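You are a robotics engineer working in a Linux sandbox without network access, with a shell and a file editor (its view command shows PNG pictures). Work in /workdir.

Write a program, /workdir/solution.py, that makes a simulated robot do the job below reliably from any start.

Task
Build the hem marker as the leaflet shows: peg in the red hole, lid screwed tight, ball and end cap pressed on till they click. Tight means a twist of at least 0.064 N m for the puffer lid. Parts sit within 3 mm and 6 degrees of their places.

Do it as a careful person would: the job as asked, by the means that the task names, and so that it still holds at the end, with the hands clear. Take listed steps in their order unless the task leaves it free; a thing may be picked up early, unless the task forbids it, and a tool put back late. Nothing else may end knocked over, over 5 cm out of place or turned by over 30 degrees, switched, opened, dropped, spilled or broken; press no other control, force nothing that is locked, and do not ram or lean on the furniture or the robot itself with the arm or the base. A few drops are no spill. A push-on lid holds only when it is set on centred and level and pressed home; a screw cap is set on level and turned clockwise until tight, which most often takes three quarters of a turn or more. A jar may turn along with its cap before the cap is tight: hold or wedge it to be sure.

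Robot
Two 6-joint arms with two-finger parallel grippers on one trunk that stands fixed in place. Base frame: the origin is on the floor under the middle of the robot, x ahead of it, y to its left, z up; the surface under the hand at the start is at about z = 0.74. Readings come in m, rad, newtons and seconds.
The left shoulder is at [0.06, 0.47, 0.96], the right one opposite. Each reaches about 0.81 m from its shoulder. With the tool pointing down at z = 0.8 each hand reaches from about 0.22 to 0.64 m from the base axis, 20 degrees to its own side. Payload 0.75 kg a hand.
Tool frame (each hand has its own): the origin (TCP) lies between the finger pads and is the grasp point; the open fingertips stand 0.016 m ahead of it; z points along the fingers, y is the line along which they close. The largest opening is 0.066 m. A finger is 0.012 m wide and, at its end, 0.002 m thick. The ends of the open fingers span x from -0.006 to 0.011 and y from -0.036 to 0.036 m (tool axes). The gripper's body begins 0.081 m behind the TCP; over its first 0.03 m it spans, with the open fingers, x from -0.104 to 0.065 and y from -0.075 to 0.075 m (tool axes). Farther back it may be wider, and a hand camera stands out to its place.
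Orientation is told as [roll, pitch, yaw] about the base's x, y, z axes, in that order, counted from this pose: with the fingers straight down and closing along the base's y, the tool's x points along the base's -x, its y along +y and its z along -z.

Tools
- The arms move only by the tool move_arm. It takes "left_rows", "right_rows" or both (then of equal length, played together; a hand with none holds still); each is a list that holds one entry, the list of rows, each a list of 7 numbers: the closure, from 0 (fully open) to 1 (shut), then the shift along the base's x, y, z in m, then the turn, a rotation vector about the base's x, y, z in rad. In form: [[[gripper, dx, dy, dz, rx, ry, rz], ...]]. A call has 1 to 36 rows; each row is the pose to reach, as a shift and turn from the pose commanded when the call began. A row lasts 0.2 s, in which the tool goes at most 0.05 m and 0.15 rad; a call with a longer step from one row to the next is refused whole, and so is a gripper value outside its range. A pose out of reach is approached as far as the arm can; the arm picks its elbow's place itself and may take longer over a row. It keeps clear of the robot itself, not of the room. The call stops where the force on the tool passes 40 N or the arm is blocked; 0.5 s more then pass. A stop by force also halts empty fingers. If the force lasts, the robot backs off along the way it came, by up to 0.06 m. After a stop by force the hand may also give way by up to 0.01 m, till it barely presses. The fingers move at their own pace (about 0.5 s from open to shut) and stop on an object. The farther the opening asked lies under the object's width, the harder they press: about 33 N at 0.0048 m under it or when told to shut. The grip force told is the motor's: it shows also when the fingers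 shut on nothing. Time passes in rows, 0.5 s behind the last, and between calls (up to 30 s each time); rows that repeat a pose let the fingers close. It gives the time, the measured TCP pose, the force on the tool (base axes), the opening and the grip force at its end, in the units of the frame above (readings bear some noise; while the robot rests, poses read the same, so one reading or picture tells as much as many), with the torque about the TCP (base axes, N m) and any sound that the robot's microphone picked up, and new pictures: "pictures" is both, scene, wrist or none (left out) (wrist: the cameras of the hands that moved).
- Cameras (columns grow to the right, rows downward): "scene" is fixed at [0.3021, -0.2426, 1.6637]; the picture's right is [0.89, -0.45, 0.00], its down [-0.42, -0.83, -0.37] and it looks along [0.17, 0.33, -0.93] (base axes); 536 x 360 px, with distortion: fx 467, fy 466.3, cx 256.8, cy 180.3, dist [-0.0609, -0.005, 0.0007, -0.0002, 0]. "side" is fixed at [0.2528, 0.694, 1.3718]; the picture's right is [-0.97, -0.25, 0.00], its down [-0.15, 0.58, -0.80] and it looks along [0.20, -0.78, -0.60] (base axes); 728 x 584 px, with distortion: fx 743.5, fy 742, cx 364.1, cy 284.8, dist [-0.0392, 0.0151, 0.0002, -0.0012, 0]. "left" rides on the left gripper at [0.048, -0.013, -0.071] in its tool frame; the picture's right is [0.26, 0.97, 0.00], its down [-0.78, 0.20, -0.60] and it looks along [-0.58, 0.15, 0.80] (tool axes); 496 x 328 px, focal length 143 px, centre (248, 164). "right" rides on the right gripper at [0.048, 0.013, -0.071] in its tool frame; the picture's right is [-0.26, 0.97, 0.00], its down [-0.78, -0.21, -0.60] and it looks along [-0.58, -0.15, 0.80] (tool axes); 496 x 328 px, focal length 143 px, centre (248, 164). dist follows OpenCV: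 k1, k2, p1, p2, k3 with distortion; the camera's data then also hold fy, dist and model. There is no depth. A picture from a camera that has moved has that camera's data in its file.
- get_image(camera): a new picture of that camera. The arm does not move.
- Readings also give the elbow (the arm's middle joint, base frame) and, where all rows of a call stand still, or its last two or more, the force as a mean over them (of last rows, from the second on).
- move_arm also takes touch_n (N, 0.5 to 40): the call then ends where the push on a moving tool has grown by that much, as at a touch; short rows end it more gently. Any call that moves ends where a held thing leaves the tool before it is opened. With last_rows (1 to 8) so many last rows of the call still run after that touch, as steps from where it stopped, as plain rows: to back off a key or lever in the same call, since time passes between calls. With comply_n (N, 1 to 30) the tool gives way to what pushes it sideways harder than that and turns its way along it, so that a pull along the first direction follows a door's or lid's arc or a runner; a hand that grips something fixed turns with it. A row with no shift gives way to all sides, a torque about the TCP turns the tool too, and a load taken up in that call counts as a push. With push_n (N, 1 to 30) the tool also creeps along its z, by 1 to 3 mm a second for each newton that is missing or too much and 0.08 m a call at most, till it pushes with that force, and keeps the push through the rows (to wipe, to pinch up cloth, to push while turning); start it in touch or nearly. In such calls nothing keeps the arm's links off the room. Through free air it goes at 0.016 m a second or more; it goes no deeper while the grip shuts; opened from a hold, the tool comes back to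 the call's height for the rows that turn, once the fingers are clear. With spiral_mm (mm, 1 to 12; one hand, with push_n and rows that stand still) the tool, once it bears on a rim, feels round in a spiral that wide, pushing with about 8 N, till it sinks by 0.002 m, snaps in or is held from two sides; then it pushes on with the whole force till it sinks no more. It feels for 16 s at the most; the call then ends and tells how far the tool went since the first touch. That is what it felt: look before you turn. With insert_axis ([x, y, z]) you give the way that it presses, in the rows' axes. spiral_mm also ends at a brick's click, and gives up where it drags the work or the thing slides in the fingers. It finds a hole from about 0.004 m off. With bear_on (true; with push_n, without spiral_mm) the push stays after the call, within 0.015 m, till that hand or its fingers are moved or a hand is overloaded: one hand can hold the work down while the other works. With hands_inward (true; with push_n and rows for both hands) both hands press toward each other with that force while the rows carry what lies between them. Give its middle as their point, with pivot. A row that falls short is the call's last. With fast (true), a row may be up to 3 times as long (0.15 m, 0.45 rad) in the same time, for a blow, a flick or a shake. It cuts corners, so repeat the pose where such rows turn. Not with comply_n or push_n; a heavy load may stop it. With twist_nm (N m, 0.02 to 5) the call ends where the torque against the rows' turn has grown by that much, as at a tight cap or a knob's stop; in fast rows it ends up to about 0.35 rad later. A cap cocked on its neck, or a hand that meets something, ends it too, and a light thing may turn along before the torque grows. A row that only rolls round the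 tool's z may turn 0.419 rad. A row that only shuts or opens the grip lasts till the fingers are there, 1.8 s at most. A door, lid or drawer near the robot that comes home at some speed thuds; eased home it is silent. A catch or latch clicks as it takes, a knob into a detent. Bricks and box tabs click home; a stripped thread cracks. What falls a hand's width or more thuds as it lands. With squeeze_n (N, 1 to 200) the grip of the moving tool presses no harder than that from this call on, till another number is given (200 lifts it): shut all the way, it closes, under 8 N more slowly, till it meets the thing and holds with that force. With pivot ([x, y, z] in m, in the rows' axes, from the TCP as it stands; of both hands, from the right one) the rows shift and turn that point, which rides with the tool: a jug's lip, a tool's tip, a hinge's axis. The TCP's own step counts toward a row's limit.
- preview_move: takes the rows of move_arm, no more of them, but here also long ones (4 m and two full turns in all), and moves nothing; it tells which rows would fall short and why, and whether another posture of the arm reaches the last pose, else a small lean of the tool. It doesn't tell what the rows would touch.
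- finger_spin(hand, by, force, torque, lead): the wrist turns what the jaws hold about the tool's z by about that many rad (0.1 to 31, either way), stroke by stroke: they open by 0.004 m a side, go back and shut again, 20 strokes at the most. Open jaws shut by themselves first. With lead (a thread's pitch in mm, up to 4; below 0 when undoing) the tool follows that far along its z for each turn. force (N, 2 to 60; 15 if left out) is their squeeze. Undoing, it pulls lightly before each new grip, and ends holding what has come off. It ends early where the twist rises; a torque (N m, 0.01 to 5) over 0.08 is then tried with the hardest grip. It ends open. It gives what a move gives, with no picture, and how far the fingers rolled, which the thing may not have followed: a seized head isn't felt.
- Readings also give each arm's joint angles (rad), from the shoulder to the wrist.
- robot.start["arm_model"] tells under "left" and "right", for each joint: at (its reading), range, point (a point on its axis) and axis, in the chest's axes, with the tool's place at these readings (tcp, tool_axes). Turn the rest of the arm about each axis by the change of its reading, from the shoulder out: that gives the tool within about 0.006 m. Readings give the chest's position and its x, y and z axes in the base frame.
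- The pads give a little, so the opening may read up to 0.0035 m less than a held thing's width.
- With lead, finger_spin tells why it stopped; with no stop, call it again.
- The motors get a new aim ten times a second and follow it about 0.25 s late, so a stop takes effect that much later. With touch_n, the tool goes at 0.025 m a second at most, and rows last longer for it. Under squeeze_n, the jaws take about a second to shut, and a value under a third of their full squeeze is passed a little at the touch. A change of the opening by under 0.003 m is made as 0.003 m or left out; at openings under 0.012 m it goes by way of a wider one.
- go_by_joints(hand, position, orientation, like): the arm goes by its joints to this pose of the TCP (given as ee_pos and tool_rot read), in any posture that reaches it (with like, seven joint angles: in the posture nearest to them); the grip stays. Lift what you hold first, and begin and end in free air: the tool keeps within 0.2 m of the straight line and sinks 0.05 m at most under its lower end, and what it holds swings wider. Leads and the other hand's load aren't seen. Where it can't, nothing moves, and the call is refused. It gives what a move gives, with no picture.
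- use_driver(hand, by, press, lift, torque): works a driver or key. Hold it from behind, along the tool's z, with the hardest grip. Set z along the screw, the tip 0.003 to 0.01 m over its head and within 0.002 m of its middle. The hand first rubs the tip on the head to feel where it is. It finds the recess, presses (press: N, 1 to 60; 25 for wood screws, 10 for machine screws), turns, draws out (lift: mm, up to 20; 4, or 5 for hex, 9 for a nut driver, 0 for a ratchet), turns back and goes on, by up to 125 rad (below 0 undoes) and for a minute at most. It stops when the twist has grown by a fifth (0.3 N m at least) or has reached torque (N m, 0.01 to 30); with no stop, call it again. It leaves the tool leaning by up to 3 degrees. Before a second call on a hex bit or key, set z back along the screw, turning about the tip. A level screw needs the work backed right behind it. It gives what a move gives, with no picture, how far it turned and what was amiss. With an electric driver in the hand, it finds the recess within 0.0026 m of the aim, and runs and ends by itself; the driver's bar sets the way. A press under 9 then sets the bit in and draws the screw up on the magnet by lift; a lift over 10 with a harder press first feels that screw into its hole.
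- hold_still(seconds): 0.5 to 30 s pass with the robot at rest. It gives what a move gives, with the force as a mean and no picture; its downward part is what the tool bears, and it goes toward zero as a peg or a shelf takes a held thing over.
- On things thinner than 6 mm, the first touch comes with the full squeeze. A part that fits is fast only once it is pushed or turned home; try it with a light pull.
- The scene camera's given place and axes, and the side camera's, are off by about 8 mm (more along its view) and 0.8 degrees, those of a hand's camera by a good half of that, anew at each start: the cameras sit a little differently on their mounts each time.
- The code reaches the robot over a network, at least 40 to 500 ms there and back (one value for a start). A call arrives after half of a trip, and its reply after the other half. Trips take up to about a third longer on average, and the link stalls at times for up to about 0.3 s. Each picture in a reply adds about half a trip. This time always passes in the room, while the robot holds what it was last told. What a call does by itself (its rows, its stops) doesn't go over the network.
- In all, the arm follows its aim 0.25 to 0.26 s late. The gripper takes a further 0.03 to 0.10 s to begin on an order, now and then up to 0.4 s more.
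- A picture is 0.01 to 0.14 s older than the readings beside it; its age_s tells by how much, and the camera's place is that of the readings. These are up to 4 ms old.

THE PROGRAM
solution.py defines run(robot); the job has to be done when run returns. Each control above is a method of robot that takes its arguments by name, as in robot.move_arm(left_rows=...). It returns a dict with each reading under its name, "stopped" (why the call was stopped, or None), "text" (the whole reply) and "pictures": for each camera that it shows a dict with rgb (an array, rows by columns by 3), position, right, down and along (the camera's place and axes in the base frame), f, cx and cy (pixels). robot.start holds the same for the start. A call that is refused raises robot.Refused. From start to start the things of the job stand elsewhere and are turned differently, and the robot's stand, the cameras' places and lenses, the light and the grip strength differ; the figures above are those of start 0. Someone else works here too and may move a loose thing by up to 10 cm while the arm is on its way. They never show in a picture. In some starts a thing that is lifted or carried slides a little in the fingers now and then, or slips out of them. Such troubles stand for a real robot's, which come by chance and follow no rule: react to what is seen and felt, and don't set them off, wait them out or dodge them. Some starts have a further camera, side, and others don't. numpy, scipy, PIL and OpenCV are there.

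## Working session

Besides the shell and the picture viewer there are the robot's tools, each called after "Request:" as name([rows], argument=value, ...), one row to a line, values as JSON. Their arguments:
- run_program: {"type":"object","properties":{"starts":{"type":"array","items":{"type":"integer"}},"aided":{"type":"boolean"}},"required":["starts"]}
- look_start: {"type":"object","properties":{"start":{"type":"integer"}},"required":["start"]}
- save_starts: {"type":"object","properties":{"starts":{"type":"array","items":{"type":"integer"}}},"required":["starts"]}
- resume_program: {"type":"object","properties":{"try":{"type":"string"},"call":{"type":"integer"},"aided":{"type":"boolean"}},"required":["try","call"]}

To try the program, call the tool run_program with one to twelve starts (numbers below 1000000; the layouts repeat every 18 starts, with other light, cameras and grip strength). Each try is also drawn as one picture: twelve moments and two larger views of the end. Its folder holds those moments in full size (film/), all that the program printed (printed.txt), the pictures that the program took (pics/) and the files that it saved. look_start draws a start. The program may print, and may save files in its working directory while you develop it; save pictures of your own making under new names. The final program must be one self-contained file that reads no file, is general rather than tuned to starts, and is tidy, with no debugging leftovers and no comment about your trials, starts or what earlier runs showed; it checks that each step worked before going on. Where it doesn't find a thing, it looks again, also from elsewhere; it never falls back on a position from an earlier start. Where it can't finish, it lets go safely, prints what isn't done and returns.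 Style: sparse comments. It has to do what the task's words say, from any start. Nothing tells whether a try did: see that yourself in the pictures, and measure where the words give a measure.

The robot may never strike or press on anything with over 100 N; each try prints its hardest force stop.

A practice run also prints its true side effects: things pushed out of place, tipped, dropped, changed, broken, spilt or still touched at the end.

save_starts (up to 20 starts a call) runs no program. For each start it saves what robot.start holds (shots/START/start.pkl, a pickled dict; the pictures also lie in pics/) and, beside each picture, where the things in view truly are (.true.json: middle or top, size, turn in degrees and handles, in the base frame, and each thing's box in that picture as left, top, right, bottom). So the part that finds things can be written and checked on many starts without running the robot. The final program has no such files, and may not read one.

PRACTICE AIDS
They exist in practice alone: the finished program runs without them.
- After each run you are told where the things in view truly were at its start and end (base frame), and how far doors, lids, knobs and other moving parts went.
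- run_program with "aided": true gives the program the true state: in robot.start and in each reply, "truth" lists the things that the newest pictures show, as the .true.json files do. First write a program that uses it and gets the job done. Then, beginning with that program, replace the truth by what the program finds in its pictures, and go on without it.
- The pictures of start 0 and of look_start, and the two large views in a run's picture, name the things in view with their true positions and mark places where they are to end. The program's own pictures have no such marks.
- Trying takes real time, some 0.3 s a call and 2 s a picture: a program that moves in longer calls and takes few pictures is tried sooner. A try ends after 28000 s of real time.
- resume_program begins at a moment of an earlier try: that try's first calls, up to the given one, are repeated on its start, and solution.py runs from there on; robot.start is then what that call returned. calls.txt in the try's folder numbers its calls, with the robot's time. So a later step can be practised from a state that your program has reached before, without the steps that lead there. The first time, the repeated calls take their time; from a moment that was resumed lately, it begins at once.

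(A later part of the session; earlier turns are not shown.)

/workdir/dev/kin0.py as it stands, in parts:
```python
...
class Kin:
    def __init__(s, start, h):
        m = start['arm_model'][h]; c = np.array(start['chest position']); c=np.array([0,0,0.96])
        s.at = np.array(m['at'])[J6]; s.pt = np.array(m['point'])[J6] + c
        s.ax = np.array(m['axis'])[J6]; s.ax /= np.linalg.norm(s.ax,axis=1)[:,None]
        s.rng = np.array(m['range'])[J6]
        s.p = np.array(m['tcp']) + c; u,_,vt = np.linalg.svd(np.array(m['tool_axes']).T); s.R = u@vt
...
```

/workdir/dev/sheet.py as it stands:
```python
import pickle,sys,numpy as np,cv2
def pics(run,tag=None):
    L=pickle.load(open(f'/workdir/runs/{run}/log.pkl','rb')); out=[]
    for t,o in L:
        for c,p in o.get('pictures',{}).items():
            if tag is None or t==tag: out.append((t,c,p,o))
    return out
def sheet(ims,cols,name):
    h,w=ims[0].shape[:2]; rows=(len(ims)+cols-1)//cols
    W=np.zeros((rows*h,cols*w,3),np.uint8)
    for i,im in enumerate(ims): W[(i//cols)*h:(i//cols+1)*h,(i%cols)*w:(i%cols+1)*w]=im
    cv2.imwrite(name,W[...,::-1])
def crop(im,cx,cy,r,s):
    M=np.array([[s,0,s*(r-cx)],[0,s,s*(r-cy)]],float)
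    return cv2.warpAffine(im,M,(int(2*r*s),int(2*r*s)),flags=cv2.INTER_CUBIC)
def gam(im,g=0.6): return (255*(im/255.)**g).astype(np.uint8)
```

View /workdir/v/a.png

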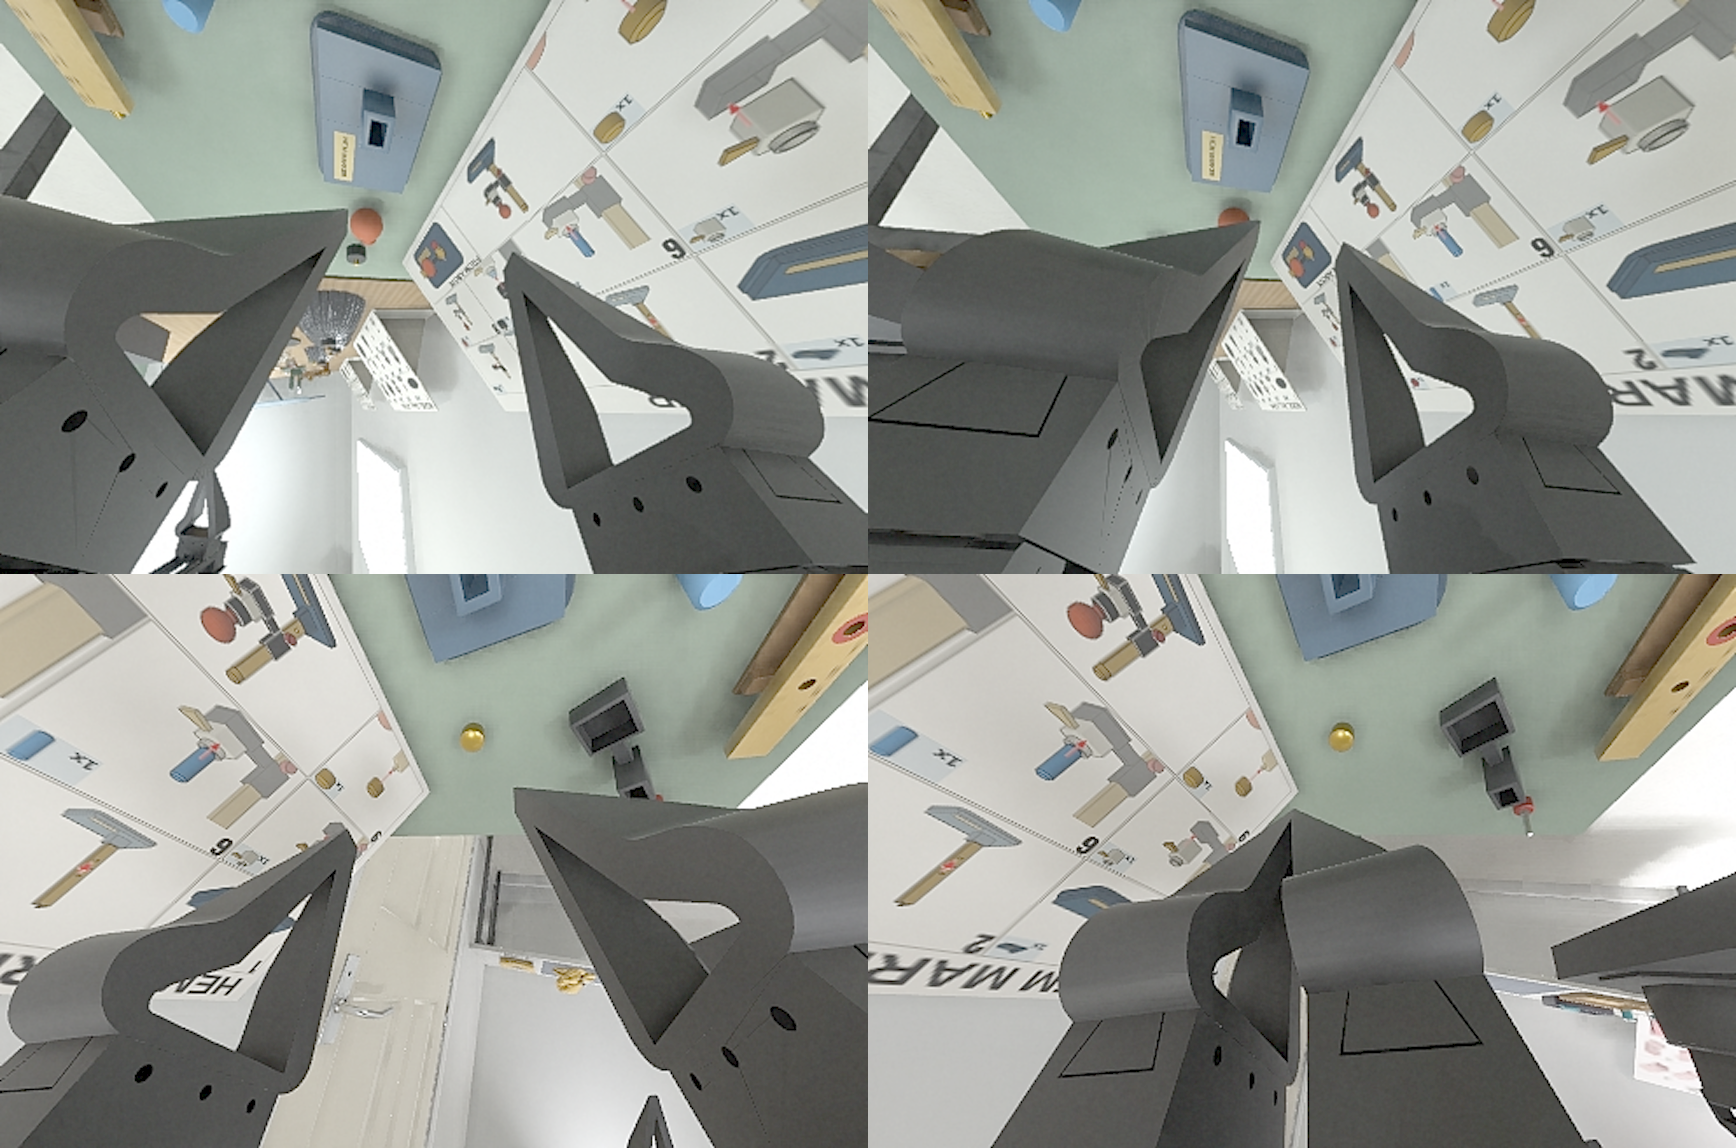

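```bash
cd /workdir; python3 -c "
import sys; sys.path.insert(0,'dev')
from sheet import *
P=pics('006_start5','other')
ims=[gam(cv2.resize(P[k][2]['rgb'],None,fx=1.2,fy=1.2,interpolation=cv2.INTER_CUBIC),0.5) for k in (0,1,2)]
s=P[3][2]['rgb']; ims.append(gam(cv2.resize(s[0:300,100:554],(ims[0].shape[1],ims[0].shape[0])),0.5))
s=cv2.imread('shots/3/pics/000_side.png')[...,::-1]; ims.append(gam(cv2.resize(s[0:300,274:728],(ims[0].shape[1],ims[0].shape[0])),0.5))
s=cv2.imread('shots/5/pics/000_side.png')[...,::-1]; ims.append(gam(cv2.resize(s[50:350,154:608],(ims[0].shape[1],ims[0].shape[0])),0.5))
sheet(ims,3,'v/a.png')
"
```

```text
(no output)
```

View /workdir/v/a.png

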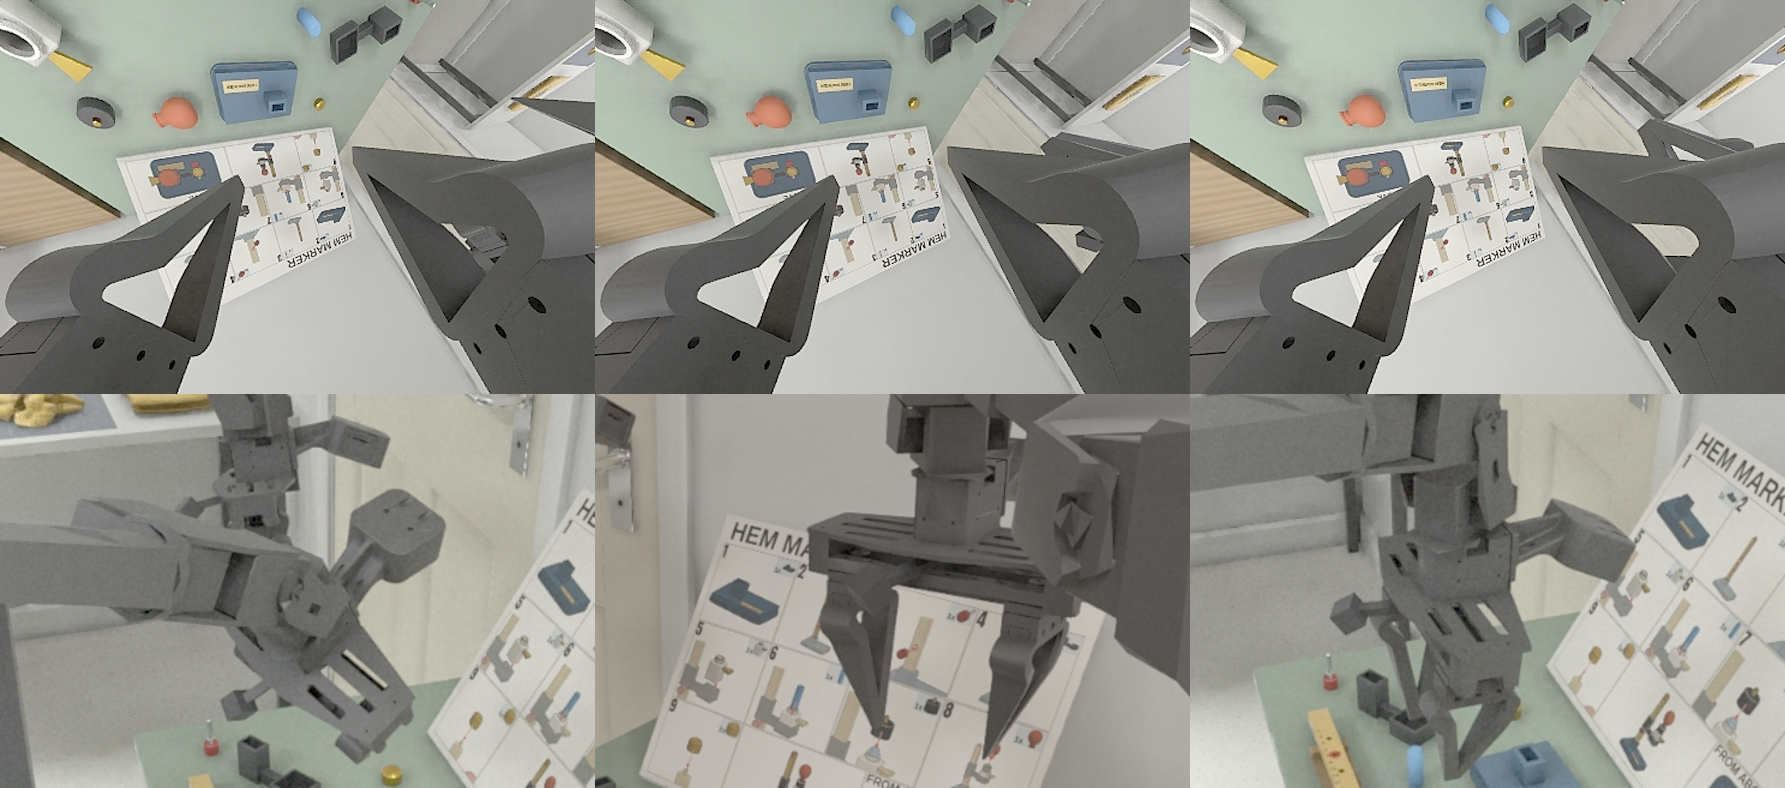

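```bash
mkdir -p /workdir/src && cd /workdir
cat > src/a_geometry.py <<'EOF'
import cv2
import numpy as np
from scipy.spatial import ConvexHull

MM = 1e-3
DEG = np.pi / 180
EX, EY, EZ = np.eye(3)
TABLE = 0.74


class Trouble(Exception):
    pass


# ---------------------------------------------------------------- geometry

def unit(v):
    return np.asarray(v, float) / np.linalg.norm(v)


def turn(v):
    return cv2.Rodrigues(np.asarray(v, float))[0]


def rotvec(R):
    v = np.array([R[2, 1] - R[1, 2], R[0, 2] - R[2, 0], R[1, 0] - R[0, 1]]) / 2
    s, c = np.linalg.norm(v), (R[0, 0] + R[1, 1] + R[2, 2] - 1) / 2
    if c < -0.999:
        return cv2.Rodrigues(np.ascontiguousarray(R))[0].ravel()
    return v * (np.arctan2(s, c) / s) if s > 1e-9 else v


def frame(p=(0, 0, 0), R=None):
    T = np.eye(4)
    T[:3, 3] = p
    if R is not None:
        T[:3, :3] = R
    return T


def spin(v):
    return frame(R=turn(v))


def inv(T):
    return frame(-T[:3, :3].T @ T[:3, 3], T[:3, :3].T)


def apply(T, X):
    return np.asarray(X) @ T[:3, :3].T + T[:3, 3]


def nudge(T, xi):
    return T @ frame(xi[:3], turn(xi[3:]))


def gap(A, B):
    D = inv(A) @ B
    return np.r_[D[:3, 3], rotvec(D[:3, :3])]


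def blend(A, B, t):
    return nudge(A, gap(A, B) * t)


def shifted(T, d):
    return frame(T[:3, 3] + d, T[:3, :3])


def heading(v):
    return np.arctan2(v[1], v[0])


def wrap(a):
    return (a + np.pi) % (2 * np.pi) - np.pi


def swing(a, b):
    """The smallest rotation that takes direction a to direction b."""
    n = np.cross(a, b)
    s = np.linalg.norm(n)
    return turn(n / s * np.arctan2(s, a @ b)) if s > 1e-9 else np.eye(3)


class Solid:
    """A convex piece of a shape."""

    def __init__(self, points, colour, creases=True, outlined=True):
        self.points, self.colour = np.asarray(points, float), colour
        hull = ConvexHull(self.points)
        normals = hull.equations[:, :3]
        self.planes = hull.equations[np.unique(hull.equations.round(6), axis=0, return_index=True)[1]]
        face, k = np.nonzero(hull.neighbors > np.arange(len(normals))[:, None])
        n1, n2 = normals[face], normals[hull.neighbors[face, k]]
        bend = (n1 * n2).sum(1)
        keep = (bend < 0.9999) & outlined
        self.ends = np.c_[hull.simplices[face, (k + 1) % 3], hull.simplices[face, (k + 2) % 3]][keep]
        self.n1, self.n2, self.sharp = n1[keep], n2[keep], (bend[keep] < 0.6) & creases
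        self.centre = (self.points.min(0) + self.points.max(0)) / 2
        self.radius = np.linalg.norm(self.points - self.centre, axis=1).max()

    def edges(self, eye):
        """Vertex pairs of the edges that face the eye, and which of them are outline."""
        to_eye = eye - self.points[self.ends[:, 0]]
        f1, f2 = (self.n1 * to_eye).sum(1) > 0, (self.n2 * to_eye).sum(1) > 0
        use = (f1 != f2) | (self.sharp & f1)
        return self.ends[use], (f1 != f2)[use]

    def hides(self, eye, X, grow):
        """Which of the points X lie behind or in this solid, seen from the eye."""
        ray = X - eye
        t = np.clip(ray @ (self.centre - eye) / (ray * ray).sum(1), 0, 1)
        near = np.linalg.norm(eye + ray * t[:, None] - self.centre, axis=1) < self.radius + 2 * max(grow, 0)
        if near.any():
            room = grow - self.planes[:, :3] @ eye - self.planes[:, 3]
            rate = ray[near] @ self.planes[:, :3].T
            cross = room / np.where(np.abs(rate) < 1e-12, 1e-12, rate)
            enter = np.where(rate < 0, cross, 0).max(1)
            near[near] = enter < np.where(rate >= 0, cross, 1).min(1).clip(max=1)
        return near

    def distance(self, X):
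        return (X @ self.planes[:, :3].T + self.planes[:, 3]).max(1)


class Mark:
    """A closed line on a flat face: a label's border or the rim of a hole."""

    def __init__(self, points, normal, colour=None):
        self.points, self.normal, self.colour = np.asarray(points, float), np.asarray(normal, float), colour
        self.centre = self.points.mean(0)
        n = np.arange(len(self.points))
        self.ends = np.c_[n, np.roll(n, -1)]

    def edges(self, eye):
        facing = self.normal @ unit(eye - self.centre) > 0.25
        ends = self.ends if facing else self.ends[:0]
        return ends, np.full(len(ends), self.colour is not None)


def box(x, y, z, colour, **options):
    return Solid(np.array([(a, b, c) for a in x for b in y for c in z]) * MM, colour, **options)


def circle(r, z, n=24):
    a = (np.arange(n) + 0.5) * 2 * np.pi / n
    r = r * (1 + (np.pi / n) ** 2 / 3)
    return np.c_[r * np.cos(a), r * np.sin(a), np.full(n, z)] * MM


def lathe(profile, colour, n=24, **options):
    return Solid(np.vstack([circle(r, z, n) for r, z in profile]), colour, **options)


def oblong(x, y, z, colour=None):
    return Mark(np.array([(x[0], y[0], z), (x[1], y[0], z), (x[1], y[1], z), (x[0], y[1], z)]) * MM, EZ, colour)


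def both(v, mid=0.0):
    return mid - v, mid + v
EOF
cat > src/c_vision.py <<'EOF'


# ---------------------------------------------------------------- vision

TABLE_RGB = np.array([95., 121., 99.])


def ramp(x, lo, hi):
    return np.clip((x - lo) / (hi - lo), 0, 1)


class View:
    """A picture, undistorted and balanced on the green table, and what is to be seen in it."""

    def __init__(self, picture, gain=None):
        rgb = np.asarray(picture['rgb'])[..., :3].astype(np.float32)
        self.f = np.array([picture['f'], picture.get('fy', picture['f'])], float)
        self.c = np.array([picture['cx'], picture['cy']], float) - 0.5
        if picture.get('dist') is not None:
            K = np.array([[self.f[0], 0, self.c[0]], [0, self.f[1], self.c[1]], [0, 0, 1]])
            rgb = cv2.undistort(rgb, K, np.asarray(picture['dist'], float))
        u, _, vt = np.linalg.svd(np.array([picture[k] for k in ('right', 'down', 'along')], float).T)
        self.told = frame(picture['position'], u @ vt)
        self.size = np.array(rgb.shape[1::-1])
        self.gain = self.balance(rgb, gain)
        self.rgb = rgb * self.gain
        soft = cv2.GaussianBlur(self.rgb, (0, 0), 0.6) + 8
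        self.light = np.log(soft.mean(2) / (TABLE_RGB.mean() + 8))
        self.red, self.blue = np.log(soft[..., 0] / soft[..., 1]), np.log(soft[..., 2] / soft[..., 1])
        self.maps = {}
        self.camera, self.bodies = [self.told], []

    @staticmethod
    def balance(rgb, gain):
        px = cv2.blur(rgb, (5, 5))[::3, ::3].reshape(-1, 3) + 1
        a, b = np.log(px[:, 0] / px[:, 1]), np.log(px[:, 2] / px[:, 1])
        green = (a < -0.09) & (b < -0.06) & (a + b < -0.3) & (a > -0.5) & (b > -0.5) & (px[:, 1] > 45)
        if green.mean() < 0.02:
            return np.ones(3, np.float32) if gain is None else gain
        return (TABLE_RGB / np.median(px[green], axis=0)).astype(np.float32)

    def like(self, colour):
        """How well each pixel fits a colour, from 0 to 1."""
        if colour not in self.maps:
            l, a, b = self.light, self.red, self.blue
            grey = ramp(np.hypot(a, b), 0.24, 0.13)
            self.maps[colour] = {
                'table': lambda: ramp(np.hypot(a + 0.22, b + 0.18), 0.19, 0.11) * ramp(l, -1.1, -0.8),
                'navy': lambda: ramp(b, -0.04, 0.14) * ramp(a, -0.04, -0.16),
                'sky': lambda: ramp(b, 0.0, 0.22) * ramp(a, -0.28, -0.45) * ramp(l, -0.75, -0.45),
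                'wood': lambda: ramp(a, -0.1, 0.1) * ramp(a, 0.55, 0.4) * ramp(b, -0.2, -0.42),
                'brass': lambda: ramp(a, -0.14, 0.06) * ramp(a, 0.6, 0.45) * ramp(b, -0.22, -0.55),
                'red': lambda: ramp(a, 0.1, 0.6) * ramp(b + 0.45 * a, -0.2, 0.1),
                'orange': lambda: ramp(a, 0.2, 0.65) * ramp(b, 0.0, -0.2),
                'white': lambda: grey * ramp(l, -0.45, 0.0),
                'steel': lambda: grey,
                'black': lambda: ramp(l, -0.3, -0.65) * ramp(np.hypot(a, b), 0.28, 0.16),
            }[colour]().astype(np.float32)
        return self.maps[colour]

    def pixels(self, Xc):
        return Xc[..., :2] / np.maximum(Xc[..., 2:], 1e-4) * self.f + self.c

    def ray(self, uv):
        return np.r_[(np.asarray(uv) - self.c) / self.f, 1]


def sample(image, uv):
    flat = np.asarray(uv, np.float32).reshape(-1, 2)
    pad = -len(flat) % 256
    grid = np.vstack([flat, np.zeros((pad, 2), np.float32)]).reshape(-1, 256, 2)
    out = cv2.remap(image, grid, None, cv2.INTER_LINEAR, borderMode=cv2.BORDER_REPLICATE)
    return out.reshape((-1,) + image.shape[2:])[:len(flat)].reshape(np.shape(uv)[:-1] + image.shape[2:])


class Pose:
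    """An estimate of a pose, with what is believed of it before the pictures at hand."""

    def __init__(self, T, shift, twist):
        self.T = T
        self.loosen(shift, twist)

    def loosen(self, shift, twist):
        self.mean = self.T.copy()
        self.info = np.diag(1 / np.r_[np.broadcast_to(shift, 3), np.broadcast_to(twist, 3)] ** 2)

    def rest_on(self, shift, twist):
        """Free to slide and turn on a level top, and little else."""
        self.loosen((shift, shift, 0.15 * MM), (0.1 * DEG, 0.1 * DEG, twist))
        R = np.kron(np.eye(2), self.T[:3, :3])
        self.info = R.T @ self.info @ R


def product(chain):
    T = np.eye(4)
    for link in chain:
        T = T @ (link.T if isinstance(link, Pose) else link)
    return T


class Body:
    """A shape at the end of a chain of poses; one that is not fitted only hides others."""

    def __init__(self, name, shape, chain, fitted=True, grow=0.3 * MM):
        self.name, self.shape, self.chain, self.fitted, self.grow = name, shape, chain, fitted, grow


class Outline:
    """Points along the edges of a body that a view should show."""

    def __init__(self, view, body, spacing=2.0):
        self.view, self.body = view, body
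        to_world = product(view.camera)
        M = inv(to_world) @ product(body.chain)
        eye = inv(M)[:3, 3]
        rows = []
        for k, piece in enumerate(body.shape):
            ends, rim = piece.edges(eye)
            a, b = piece.points[ends[:, 0]], piece.points[ends[:, 1]]
            ca, cb = apply(M, a), apply(M, b)
            length = np.linalg.norm(view.pixels(ca) - view.pixels(cb), axis=1)
            front = np.maximum(ca[:, 2], cb[:, 2]) > 0.01
            count = np.where(front, np.clip(np.round(length / spacing), 1, 80), 0).astype(int)
            i = np.repeat(np.arange(len(ends)), count)
            t = (np.arange(len(i)) - np.repeat(np.cumsum(count) - count, count) + 0.5) / count[i]
            weight = np.minimum(length[i] / count[i] / spacing, 1)
            rows.append(np.c_[a[i] + (b - a)[i] * t[:, None], (b - a)[i], np.tile(piece.centre, (len(i), 1)),
                              weight, rim[i], np.full(len(i), k), ends[i], t])
        rows = np.vstack(rows)
        Xc = apply(M, rows[:, :3])
        uv = view.pixels(Xc)
        rows = rows[(Xc[:, 2] > 0.015) & (uv > 3).all(1) & (uv < view.size - 4).all(1)]
        for other in view.bodies:
            N = inv(product(other.chain)) @ to_world
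            for k, piece in enumerate(other.shape):
                if len(rows) and isinstance(piece, Solid):
                    hidden = piece.hides(N[:3, 3], apply(N @ M, rows[:, :3]), -0.1 * MM if other is body else other.grow)
                    rows = rows[~hidden | ((rows[:, 11] == k) & (other is body))]
        self.rows, self.X = rows, rows[:, :3]
        self.weight, self.rim, self.piece = rows[:, 9], rows[:, 10] > 0, rows[:, 11].astype(int)
        Xc = apply(M, self.X)
        self.uv = view.pixels(Xc)
        along = view.pixels(apply(M, self.X + rows[:, 3:6] * 1e-3)) - self.uv
        normal = along[:, ::-1] * (1, -1) / (np.linalg.norm(along, axis=1, keepdims=True) + 1e-12)
        inward = view.pixels(apply(M, self.X + (rows[:, 6:9] - self.X) * 1e-3)) - self.uv
        self.normal = normal * np.where((normal * inward).sum(1) > 0, -1, 1)[:, None]
        self.target, self.trust = self.uv, np.zeros(len(rows))

    def contrast(self, uv, reach=1.4):
        """At places uv (points by candidates by 2): how much more of its colour lies inside than outside."""
        out = np.zeros(uv.shape[:2], np.float32)
        colours = np.array([str(piece.colour) for piece in self.body.shape])[self.piece]
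        for colour in set(colours[self.rim]):
            i = self.rim & (colours == colour)
            step, like = self.normal[i, None] * reach, self.view.like(colour)
            out[i] = sample(like, uv[i] - step) - sample(like, uv[i] + step)
        return out

    def slide(self, radius):
        """Finds the shift of the whole outline in the picture that fits best."""
        pick = np.nonzero(self.rim)[0]
        if self.weight[pick].sum() < 4:
            return 0.0
        pick = pick[::len(pick) // 250 + 1]
        for name in ('rows', 'X', 'weight', 'rim', 'piece', 'uv', 'normal'):
            setattr(self, name, getattr(self, name)[pick])
        step = max(1.0, radius / 14)
        g = np.arange(-radius, radius + 0.1, step)
        shifts = np.stack(np.meshgrid(g, g), -1).reshape(-1, 2)
        fit = self.weight @ self.contrast(self.uv[:, None] + shifts, 1.0 + 0.6 * step) / self.weight.sum()
        best = np.argmax(fit * (1 - 0.15 * (shifts ** 2).sum(1) / radius ** 2))
        self.target = self.uv + shifts[best]
        self.trust = self.weight * ramp(fit[best], 0.08, 0.25)
        return float(fit[best])

    def snap(self, radius):
        """Finds for each point the nearest fitting edge in the picture."""
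        if not len(self.uv):
            return
        s = np.arange(-radius - 1, radius + 1.01, 0.5)
        line = self.uv[:, None] + self.normal[:, None] * s[:, None]
        side = self.normal[:, None, ::-1] * (0.7, -0.7)
        rgb = (sample(self.view.rgb, line + side) + sample(self.view.rgb, line - side)) / 2
        slope = np.linalg.norm(rgb[:, 2:] - rgb[:, :-2], axis=2)
        level = rgb[:, 1:-1].mean(2)[:, 1:-1]
        before, mid, after = slope[:, :-2], slope[:, 1:-1], slope[:, 2:]
        s = s[2:-2]
        strength = ramp(mid / (level + 25), 0.03, 0.22) * (mid >= before) * (mid > after)
        match = np.where(self.rim[:, None], 0.35 + 0.65 * ramp(self.contrast(line[:, 2:-2]), -0.05, 0.45), 0.7)
        worth = np.sqrt(strength) * match
        i, k = np.arange(len(line)), np.argmax(worth * np.exp(-0.7 * (s / radius) ** 2), axis=1)
        bend = np.minimum(before + after - 2 * mid, -1e-6)[i, k]
        offset = s[k] + 0.25 * np.clip((before - after)[i, k] / bend, -2, 2)
        self.target = self.uv + self.normal * offset[:, None]
        self.trust = self.weight * worth[i, k]

    def equations(self):
        """Misses along the normals in pixels, and their change with each pose in the chains."""
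        view = self.view
        C, X = product(view.camera), apply(product(self.body.chain), self.X)
        Xc = apply(inv(C), X)
        miss = ((view.pixels(Xc) - self.target) * self.normal).sum(1)
        g = self.normal * view.f / Xc[:, 2:]
        g = np.c_[g, -(g * Xc[:, :2]).sum(1) / Xc[:, 2]] @ C[:3, :3].T
        slopes = {}
        for sign, chain in ((1, self.body.chain), (-1, view.camera)):
            for k, link in enumerate(chain):
                if isinstance(link, Pose):
                    W = product(chain[:k + 1])
                    local = g @ W[:3, :3]
                    slopes[link] = slopes.get(link, 0) + sign * np.c_[local, np.cross(apply(inv(W), X), local)]
        return miss, slopes

    def quality(self):
        """The share of the outline that lies on an edge of the picture."""
        if not len(self.uv):
            return 0.0
        hit = (np.abs(self.equations()[0]) < 0.9) & (self.trust > 0.25 * self.weight)
        share = self.weight * np.where(self.rim, 1, 0.3)
        return float(share @ hit / share.sum())


def adjust(outlines, free, tolerance, noise=0.8, rounds=3):
    """Moves the free poses so that the outlines meet their targets; returns the covariance."""
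    slot = {pose: slice(6 * k, 6 * k + 6) for k, pose in enumerate(free)}
    for _ in range(rounds):
        H, b = np.zeros((6 * len(free),) * 2), np.zeros(6 * len(free))
        for pose, k in slot.items():
            H[k, k] += pose.info
            b[k] -= pose.info @ gap(pose.mean, pose.T)
        for outline in outlines:
            if not outline.trust.any():
                continue
            miss, slopes = outline.equations()
            w = outline.trust / (1 + (miss / tolerance) ** 2) ** 2 / noise ** 2 / (1 + outline.trust.sum() / 200)
            J = np.zeros((len(miss), len(b)))
            for pose, slope in slopes.items():
                if pose in slot:
                    J[:, slot[pose]] = slope
            H += J.T @ (J * w[:, None])
            b -= J.T @ (w * miss)
        step = np.linalg.solve(H, b)
        for pose, k in slot.items():
            pose.T = nudge(pose.T, step[k])
    return np.linalg.inv(H)


def fit(views, free, slides=(), snaps=(4, 3, 2, 1.5, 1.5)):
    """Fits the free poses to the views, coarsely by colour, then by edges."""
    for k, radius in enumerate(tuple(slides) + tuple(snaps)):
        outlines = [Outline(view, body) for view in views for body in view.bodies if body.fitted]
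        for outline in outlines:
            outline.slide(radius) if k < len(slides) else outline.snap(radius)
        cover = adjust(outlines, free, radius * (0.7 if k < len(slides) else 0.6), 2.5 if k < len(slides) else 0.8)
    return outlines, cover
EOF
cat > dev/params.py <<'EOF'
import numpy as np
P = dict(
 f_h0=8., f_r=10., f_ux=61., f_uy=41., f_h1=18., f_sx=-30., f_ox=15.5, f_oy=11.5, f_ix=10.5, f_iy=6.5, f_h=40., f_lx=27., f_ly=-27., f_lw=29., f_lh=9., f_bx=65., f_by=45.,
 r_w=10., r_t=6., r_l=190., r_sr=3., r_sl=198., r_h0=55., r_h1=77., r_h2=100., r_hr=3., r_ring=6.,
 p_r=8., p_h=12., p_cr=4.5, p_ch=16., p_pr=2.7, p_l=43., p_tr=1.8,
 s_ox=13.5, s_oy=9.5, s_ix=10.5, s_iy=6.5, s_h=42., s_c=58., s_co=18.5, s_ci=15.5, s_ch=24., s_aw=5., s_a0=1., s_a1=14.,
 j_w=15., j_h=35., j_nr=11., j_nh=44., j_br=8., j_x1=36., j_y0=4., j_y1=11., j_z0=26., j_z1=32.,
 c_r=7., c_l=44., c_tr=5.5, c_th=41., c_br=5.5, c_bh=3.,
 l_r=14.7, l_h=18., l_sr=3., l_sh=29.,
 b_r=19.3, b_z=30., b_l=20., b_nr=7.5, b_lr=8.5, b_lh=3.,
 e_r=11., e_h=11., e_r1=8., e_h1=14.3, e_top=16.,
)
def shapes(P, G):
    box,lathe,oblong,both,Mark,Solid,circle,MM=[G[k] for k in 'box lathe oblong both Mark Solid circle MM'.split()]
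    p=type('p',(),P); EY=np.array([0,1.,0]); EZ=np.array([0,0,1.])
    arc=[(sx*(p.f_bx-p.f_r+p.f_r*np.cos(a)),sy*(p.f_by-p.f_r+p.f_r*np.sin(a)),z) for sx in(-1,1) for sy in(-1,1) for a in np.linspace(0,np.pi/2,5) for z in (0,p.f_h0)]
    def hole(r,z,col=None,y=None): return Mark(circle(r,0,16)[:,[0,2,1]]+np.array([0,-p.r_t,z])*MM,-EY,col)
    S={}
    S['foot']=[Solid(np.array(arc)*MM,'navy'), box(both(p.f_ux),both(p.f_uy),(p.f_h0-1,p.f_h1),'navy'), box(both(p.f_ox,p.f_sx),both(p.f_oy),(p.f_h1,p.f_h),'navy'),
        oblong(both(p.f_ix,p.f_sx),both(p.f_iy),p.f_h), oblong(both(p.f_lw,p.f_lx),both(p.f_lh,p.f_ly),p.f_h1,'wood')]
    S['rule']=[box(both(p.r_w),both(p.r_t),(0,p.r_l),'wood'), lathe([(p.r_sr,p.r_l-1),(p.r_sr,p.r_sl)],'brass',12), hole(p.r_hr,p.r_h0),hole(p.r_hr,p.r_h1),hole(p.r_hr,p.r_h2),hole(p.r_ring,p.r_h1,'red')]
    S['peg']=[lathe([(p.p_r,0),(p.p_r,p.p_h)],'red'), lathe([(p.p_cr,p.p_h-1),(p.p_cr,p.p_ch)],'steel',16), lathe([(p.p_pr,p.p_ch-1),(p.p_pr,p.p_l-1.5),(p.p_tr,p.p_l)],'steel',12,creases=False)]
    S['slider']=[box(both(p.s_ox),both(p.s_oy),(0,p.s_h),'black'), box(both(p.s_co,p.s_c),both(p.s_co),(0,p.s_ch),'black'), box((p.s_ox-1,p.s_c-p.s_co+1),both(p.s_aw),(p.s_a0,p.s_a1),'black'),
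        oblong(both(p.s_ix),both(p.s_iy),p.s_h), oblong(both(p.s_ci,p.s_c),both(p.s_ci),p.s_ch)]
    S['puffer']=[box(both(p.j_w),both(p.j_w),(0,p.j_h),'white'), lathe([(p.j_nr,p.j_h-1),(p.j_nr,p.j_nh)],'white'), Mark(circle(p.j_br,p.j_nh),EZ),
        Solid(np.array([(x,s*y,z) for x,y in((p.j_w-0.5,p.j_y0),(p.j_x1,p.j_y1)) for s in(-1,1) for z in(p.j_z0,p.j_z1)])*MM,'brass')]
    S['cartridge']=[lathe([(p.c_br,0),(p.c_r,p.c_bh),(p.c_r,p.c_th),(p.c_tr,p.c_l)],'sky',creases=False)]
    S['lid']=[lathe([(p.l_r,0),(p.l_r,p.l_h)],'black',32), lathe([(p.l_sr,p.l_h-1),(p.l_sr,p.l_sh)],'brass',12,creases=False)]
    S['ball']=[lathe([(p.b_r*np.sin(a),p.b_z-p.b_l*np.cos(a)) for a in np.linspace(0.15,np.pi-0.15,16)],'orange',32,creases=False), lathe([(p.b_nr,1),(p.b_nr,14)],'orange',creases=False), lathe([(p.b_lr,0),(p.b_lr,p.b_lh)],'orange',creases=False)]
    S['cap']=[lathe([(p.e_r,0),(p.e_r,p.e_h),(p.e_r1,p.e_h1),(3,p.e_top)],'brass',creases=False)]
    return S
EOF
python3 - <<'EOF'
import sys; sys.path.insert(0,'/workdir/dev')
from sheet import *
np.set_printoptions(suppress=True, precision=1, linewidth=160)
# triangulate finger points with nominal camera
def cam(h):
    s=1 if h=='left' else -1
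    R=np.array([[0.26*s,0.97,0],[-0.78,0.205*s,-0.60],[-0.58,0.15*s,0.80]]).T; u,_,vt=np.linalg.svd(R); return np.array([0.048,-0.013*s,-0.071]),u@vt
def tri(obs):
    A=np.zeros((3,3)); b=np.zeros(3)
    for h,sg,w,u,v in obs:
        p,R=cam(h); d=R@np.array([(u/1.75-248)/143.2,(v/1.75-164)/143.2,1]); d/=np.linalg.norm(d)
        p=p*[1,sg,1]-[0,w/2,0]; d=d*[1,sg,1]; M=np.eye(3)-np.outer(d,d); A+=M; b+=M@p
    return np.linalg.solve(A,b)*1000
a,b=0.0661,0.0329
for n,o in dict(A=[('left',1,a,512,253),('left',1,b,475,243),('left',-1,a,347,210),('left',-1,b,390,221)],
  B=[('left',1,a,505,278),('left',1,b,468,267),('left',-1,a,346,237),('left',-1,b,389,247)],
  C=[('left',1,a,524,289),('left',1,b,482,280),('left',-1,a,325,247),('left',-1,b,376,258)],
  D=[('left',1,a,566,488),('left',1,b,508,487),('left',-1,a,203,455),('left',-1,b,291,459)],
  F=[('left',1,a,556,503),('left',1,b,494,497),('left',-1,a,207,483),('left',-1,b,286,487)],
  G=[('left',1,a,612,378),('left',1,b,545,357),('left',-1,a,222,312),('left',-1,b,312,332)],
  h1=[('left',1,a,597,519),('left',1,b,528,514),('left',-1,a,162,489),('left',-1,b,262,472)],
  h3=[('left',1,a,694,484),('left',1,b,603,476),('left',-1,a,74,421),('left',-1,b,245,438)],
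  K=[('left',1,a,720,446),('left',1,b,626,433),('left',-1,a,66,358),('left',-1,b,251,381)],
  Kfar=[('left',1,a,812,453),('left',1,b,729,442)],
  strut=[('left',1,a,662,351),('left',1,b,568,327),('left',-1,a,222,258),('left',-1,b,342,280)],
  ).items(): print(n,tri(o))
EOF
```

```text
A [ 1.3  4.7 35.1]
B [-6.6  2.5 25.5]
C [-3.6  5.8 11.6]
D [-27.2  12.3 -48.4]
F [-34.4  11.8 -50.7]
G [  5.6  10.7 -34.2]
h1 [-23.7  15.1 -54.4]
h3 [  7.5  11.6 -56.6]
K [ 15.8  11.4 -53.5]
Kfar [ 20.2  22.7 -55. ]
strut [ 22.5   4.2 -39.6]
```

```bash
cd /workdir; python3 -c "
import sys; sys.path.insert(0,'dev')
from sheet import *
P=pics('006_start5','finger')
ims=[]
for k,(x0,y0) in ((0,(260,120)),(2,(240,120)),(6,(250,105)),(8,(230,105))):
    im=gam(cv2.resize(P[k][2]['rgb'][y0:y0+190,x0:x0+220],None,fx=4,fy=4,interpolation=cv2.INTER_CUBIC),0.4); im=np.clip((im.astype(float)-50)*1.8,0,255).astype(np.uint8).copy()
    for x in range(0,220,20): cv2.line(im,(x*4,0),(x*4,8),(255,0,0)); cv2.putText(im,str(x0+x),(x*4+2,20),0,0.4,(255,0,0))
    for y in range(0,190,20): cv2.line(im,(0,y*4),(8,y*4),(255,0,0)); cv2.putText(im,str(y0+y),(10,y*4+4),0,0.4,(255,0,0))
    ims.append(im)
sheet(ims,2,'v/a.png')
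"
```

```text
(no output)
```

View /workdir/v/a.png

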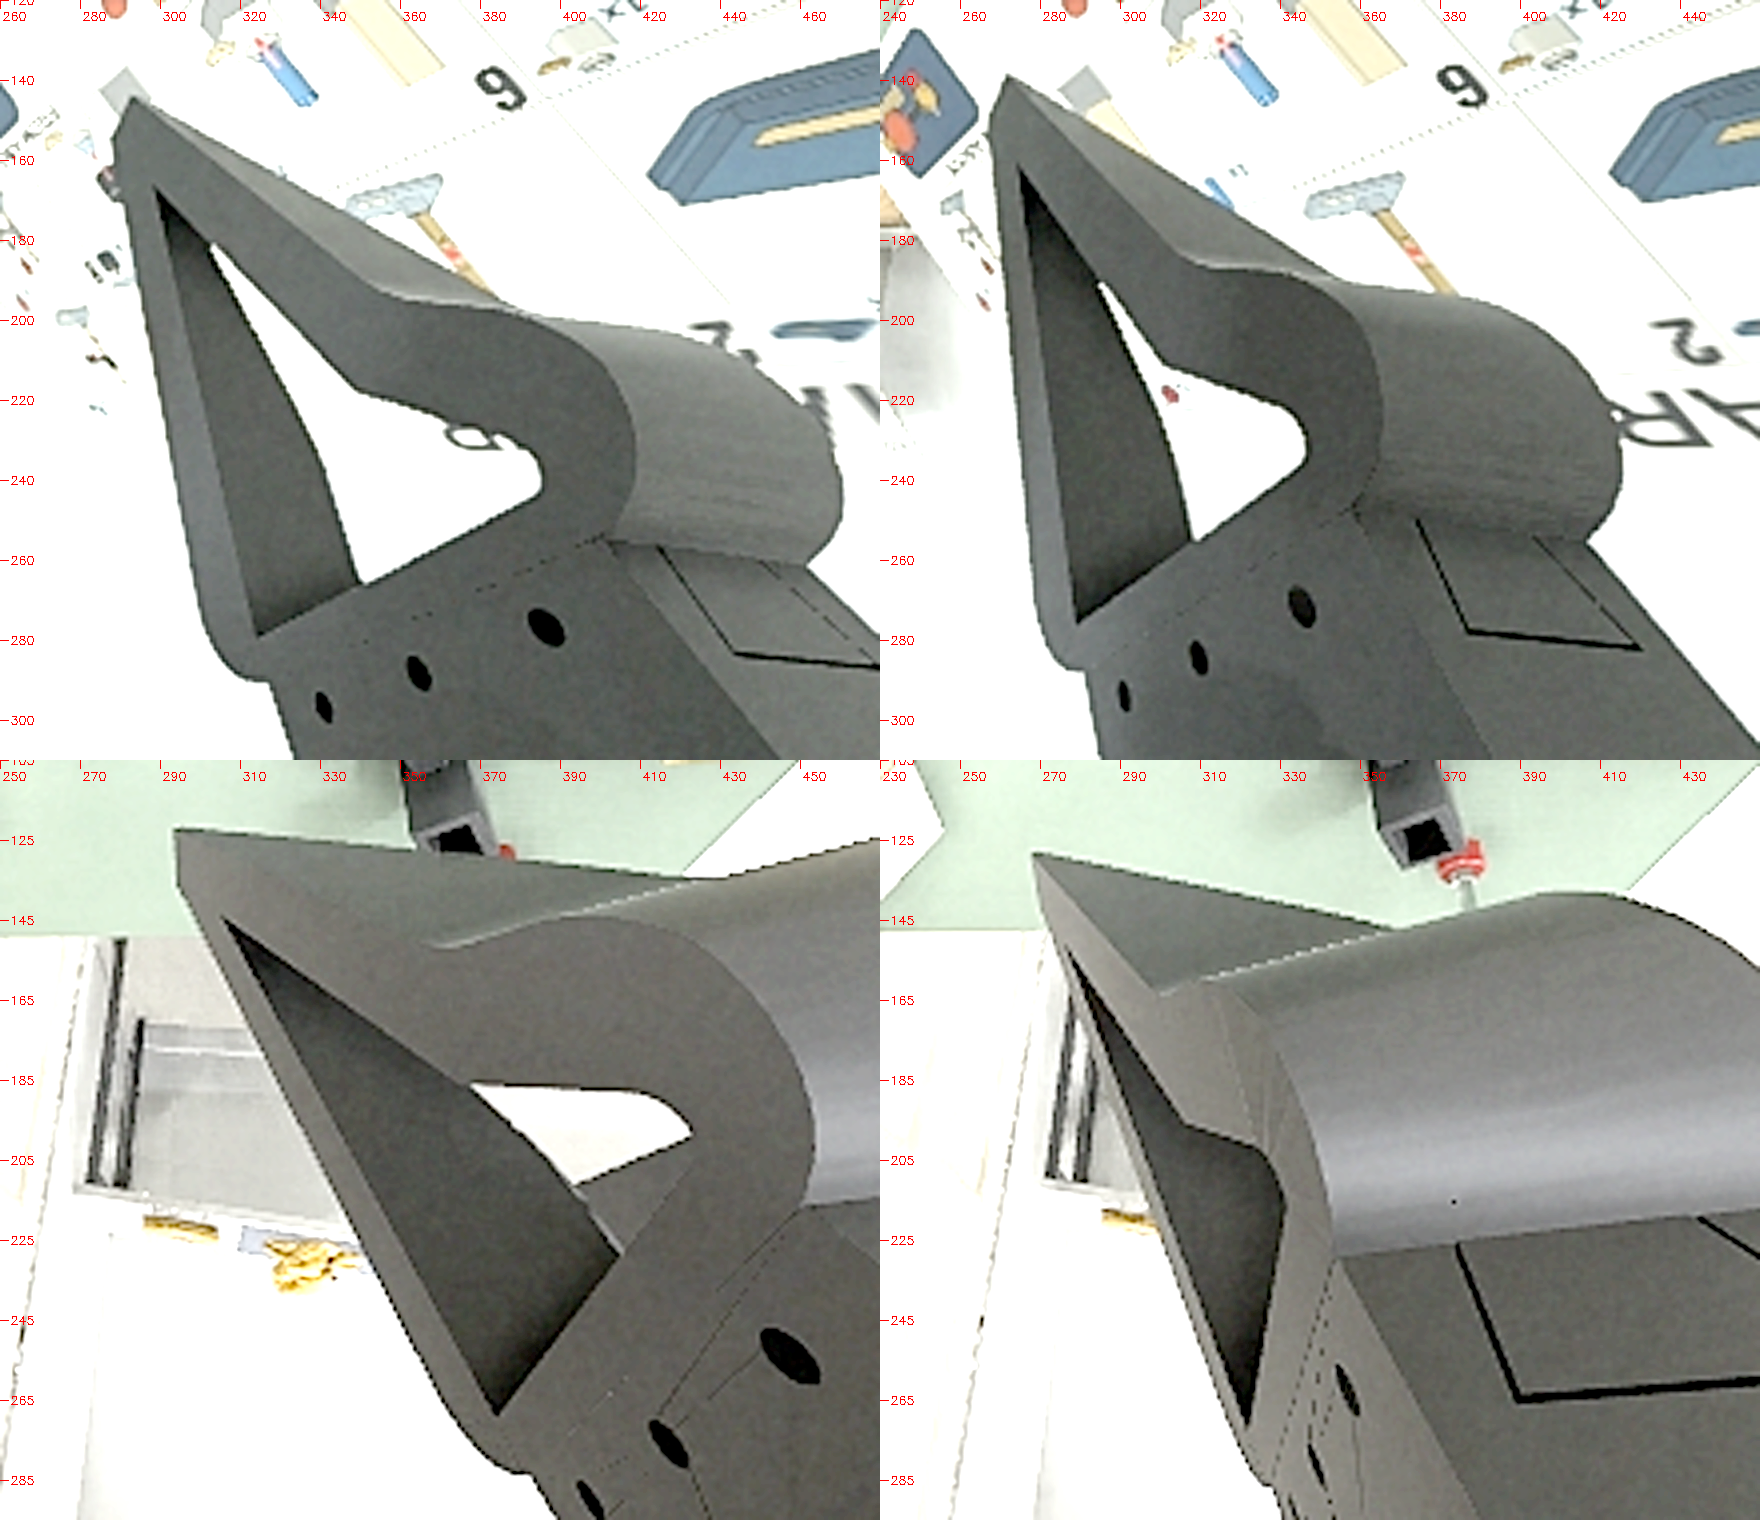

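```bash
cd /workdir; cat > dev/tri.py <<'EOF'
import numpy as np
from scipy.optimize import least_squares
from scipy.spatial.transform import Rotation as Rot
import pickle
np.set_printoptions(suppress=True, precision=1, linewidth=160)
R0=np.diag([-1.,1,-1])
def cam(h):
    Ts=[]
    for i in range(18):
        d=pickle.load(open(f'/workdir/shots/{i}/start.pkl','rb')); p=d['pictures'][h]
        R=Rot.from_euler('xyz',d[h+'_tool_rot']).as_matrix()@R0
        Ts.append(np.c_[R.T@np.array([p['right'],p['down'],p['along']]).T,R.T@(p['position']-np.array(d[h+'_ee_pos']))])
    Ts=np.array(Ts); print(h,'mean',np.round(Ts.mean(0),4).tolist(),'sd',Ts.std(0).max(0)*1000)
    M=Ts.mean(0); u,_,vt=np.linalg.svd(M[:,:3]); return M[:,3],u@vt
C={h:cam(h) for h in('left','right')}
a,b=0.0661,0.0329
obs=[]
def add(h,sg,w,ox,oy,sc,dx,dy,**k):
    for n,(u,v) in k.items(): obs.append((n,h,sg,w,(u-dx)/sc+ox,(v-dy)/sc+oy))
add('left',1,a,260,120,4,0,0,A=(135,97),B=(112,143),C=(157,194),D=(256,638),kinkIn=(358,389),kinkOut=(385,291),K=(606,539),Kfar=(806,565),N=(268,682),h1=(323,708),h2=(419,674),h3=(546,627),rect=(735,653))
add('left',1,b,240,120,4,880,0,A=(1008,75),B=(989,125),C=(1019,172),D=(1077,624),kinkIn=(1163,364),kinkOut=(1185,262),K=(1354,510),Kfar=(1586,542),N=(1083,669),h1=(1124,696),h2=(1199,658),h3=(1301,606),rect=(1468,631))
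add('right',1,a,250,105,4,0,760,A=(175,829),B=(177,885),C=(222,917),D=(497,1416),kinkOut=(440,945),K=(800,1210),N=(533,1474),h1=(590,1500),h2=(668,1443),h3=(790,1356))
add('right',1,b,230,105,4,880,760,A=(1033,852),B=(1042,902),C=(1067,945),D=(1247,1425),kinkIn=(1183,1122),kinkOut=(1160,993),K=(1335,1258),N=(1274,1487),h2=(1316,1465),h3=(1348,1390),rect=(1518,1399))
add('left',-1,a,0,0,1.75,0,0,A=(347,210),B=(346,237),C=(325,247),D=(203,455),K=(66,358),h1=(162,489),h2=(127,462),h3=(74,421))
add('left',-1,b,0,0,1.75,868,0,A=(1258,221),C=(1244,258),D=(1159,459),K=(1119,381),h3=(1113,438),rect=(1038,436))
add('right',-1,a,0,0,1.75,0,574,A=(345,828),B=(355,852),C=(334,871),D=(287,1071),K=(117,1035),h1=(251,1106),h2=(206,1092),h3=(143,1073))
names=sorted({o[0] for o in obs})
def res(x):
    r=[]
    for n,h,sg,w,u,v in obs:
        X=x[12+3*names.index(n):][:3]*1e-3; X=(X+[0,w/2,0])*[1,sg,1]; k=0 if h=='left' else 6
        p,R=C[h]; Xc=(R@Rot.from_rotvec(x[k+3:k+6]*np.pi/180).as_matrix()).T@(X-p-x[k:k+3]*1e-3)
        r+=[143.2*Xc[0]/Xc[2]+248-u,143.2*Xc[1]/Xc[2]+164-v]
    A=x[12+3*names.index('A'):][:3]
    return np.r_[r,x[0:3]/3,x[6:9]/3,x[3:6]/.3,x[9:12]/.3,A[1]*0]
x0=np.r_[np.zeros(12),np.tile([0,0,-20.],len(names))]
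s=least_squares(res,x0,loss='soft_l1'); print(np.abs(s.fun).mean(),s.x[:12])
for i,n in enumerate(names): print(n,s.x[12+3*i:][:3])
EOF
python3 dev/tri.py
```

```text
left mean [[0.2561, -0.7757, -0.5768, 0.0482], [0.9667, 0.2054, 0.153, -0.0126], [-0.0002, -0.5968, 0.8024, -0.0704]] sd [1.2 1.  1.3 0.4]
right mean [[-0.2557, -0.7756, -0.5771, 0.0479], [0.9667, -0.2053, -0.1524, 0.0128], [-0.0003, -0.5969, 0.8024, -0.071]] sd [1.2 1.1 1.2 0.6]
0.36115642014679133 [-0.   1.1 -1.3 -0.1  0.4 -0.1  0.   1.3  1.3 -0.  -0.2 -0.3]
A [ 8.5  0.7 19.7]
B [-0.8  0.1 17.4]
C [2.3 2.2 0.4]
D [-18.2   7.8 -51.5]
K [ 19.1   8.  -55.8]
Kfar [ 18.8  27.  -55.7]
N [-19.2   8.2 -55.4]
h1 [-11.8   7.6 -58.6]
h2 [ -0.2   8.  -58.6]
h3 [ 11.9   8.1 -58.7]
kinkIn [ 10.7   6.  -40.1]
kinkOut [ 18.9   6.3 -34.6]
rect [ 18.8  11.6 -61.5]
```

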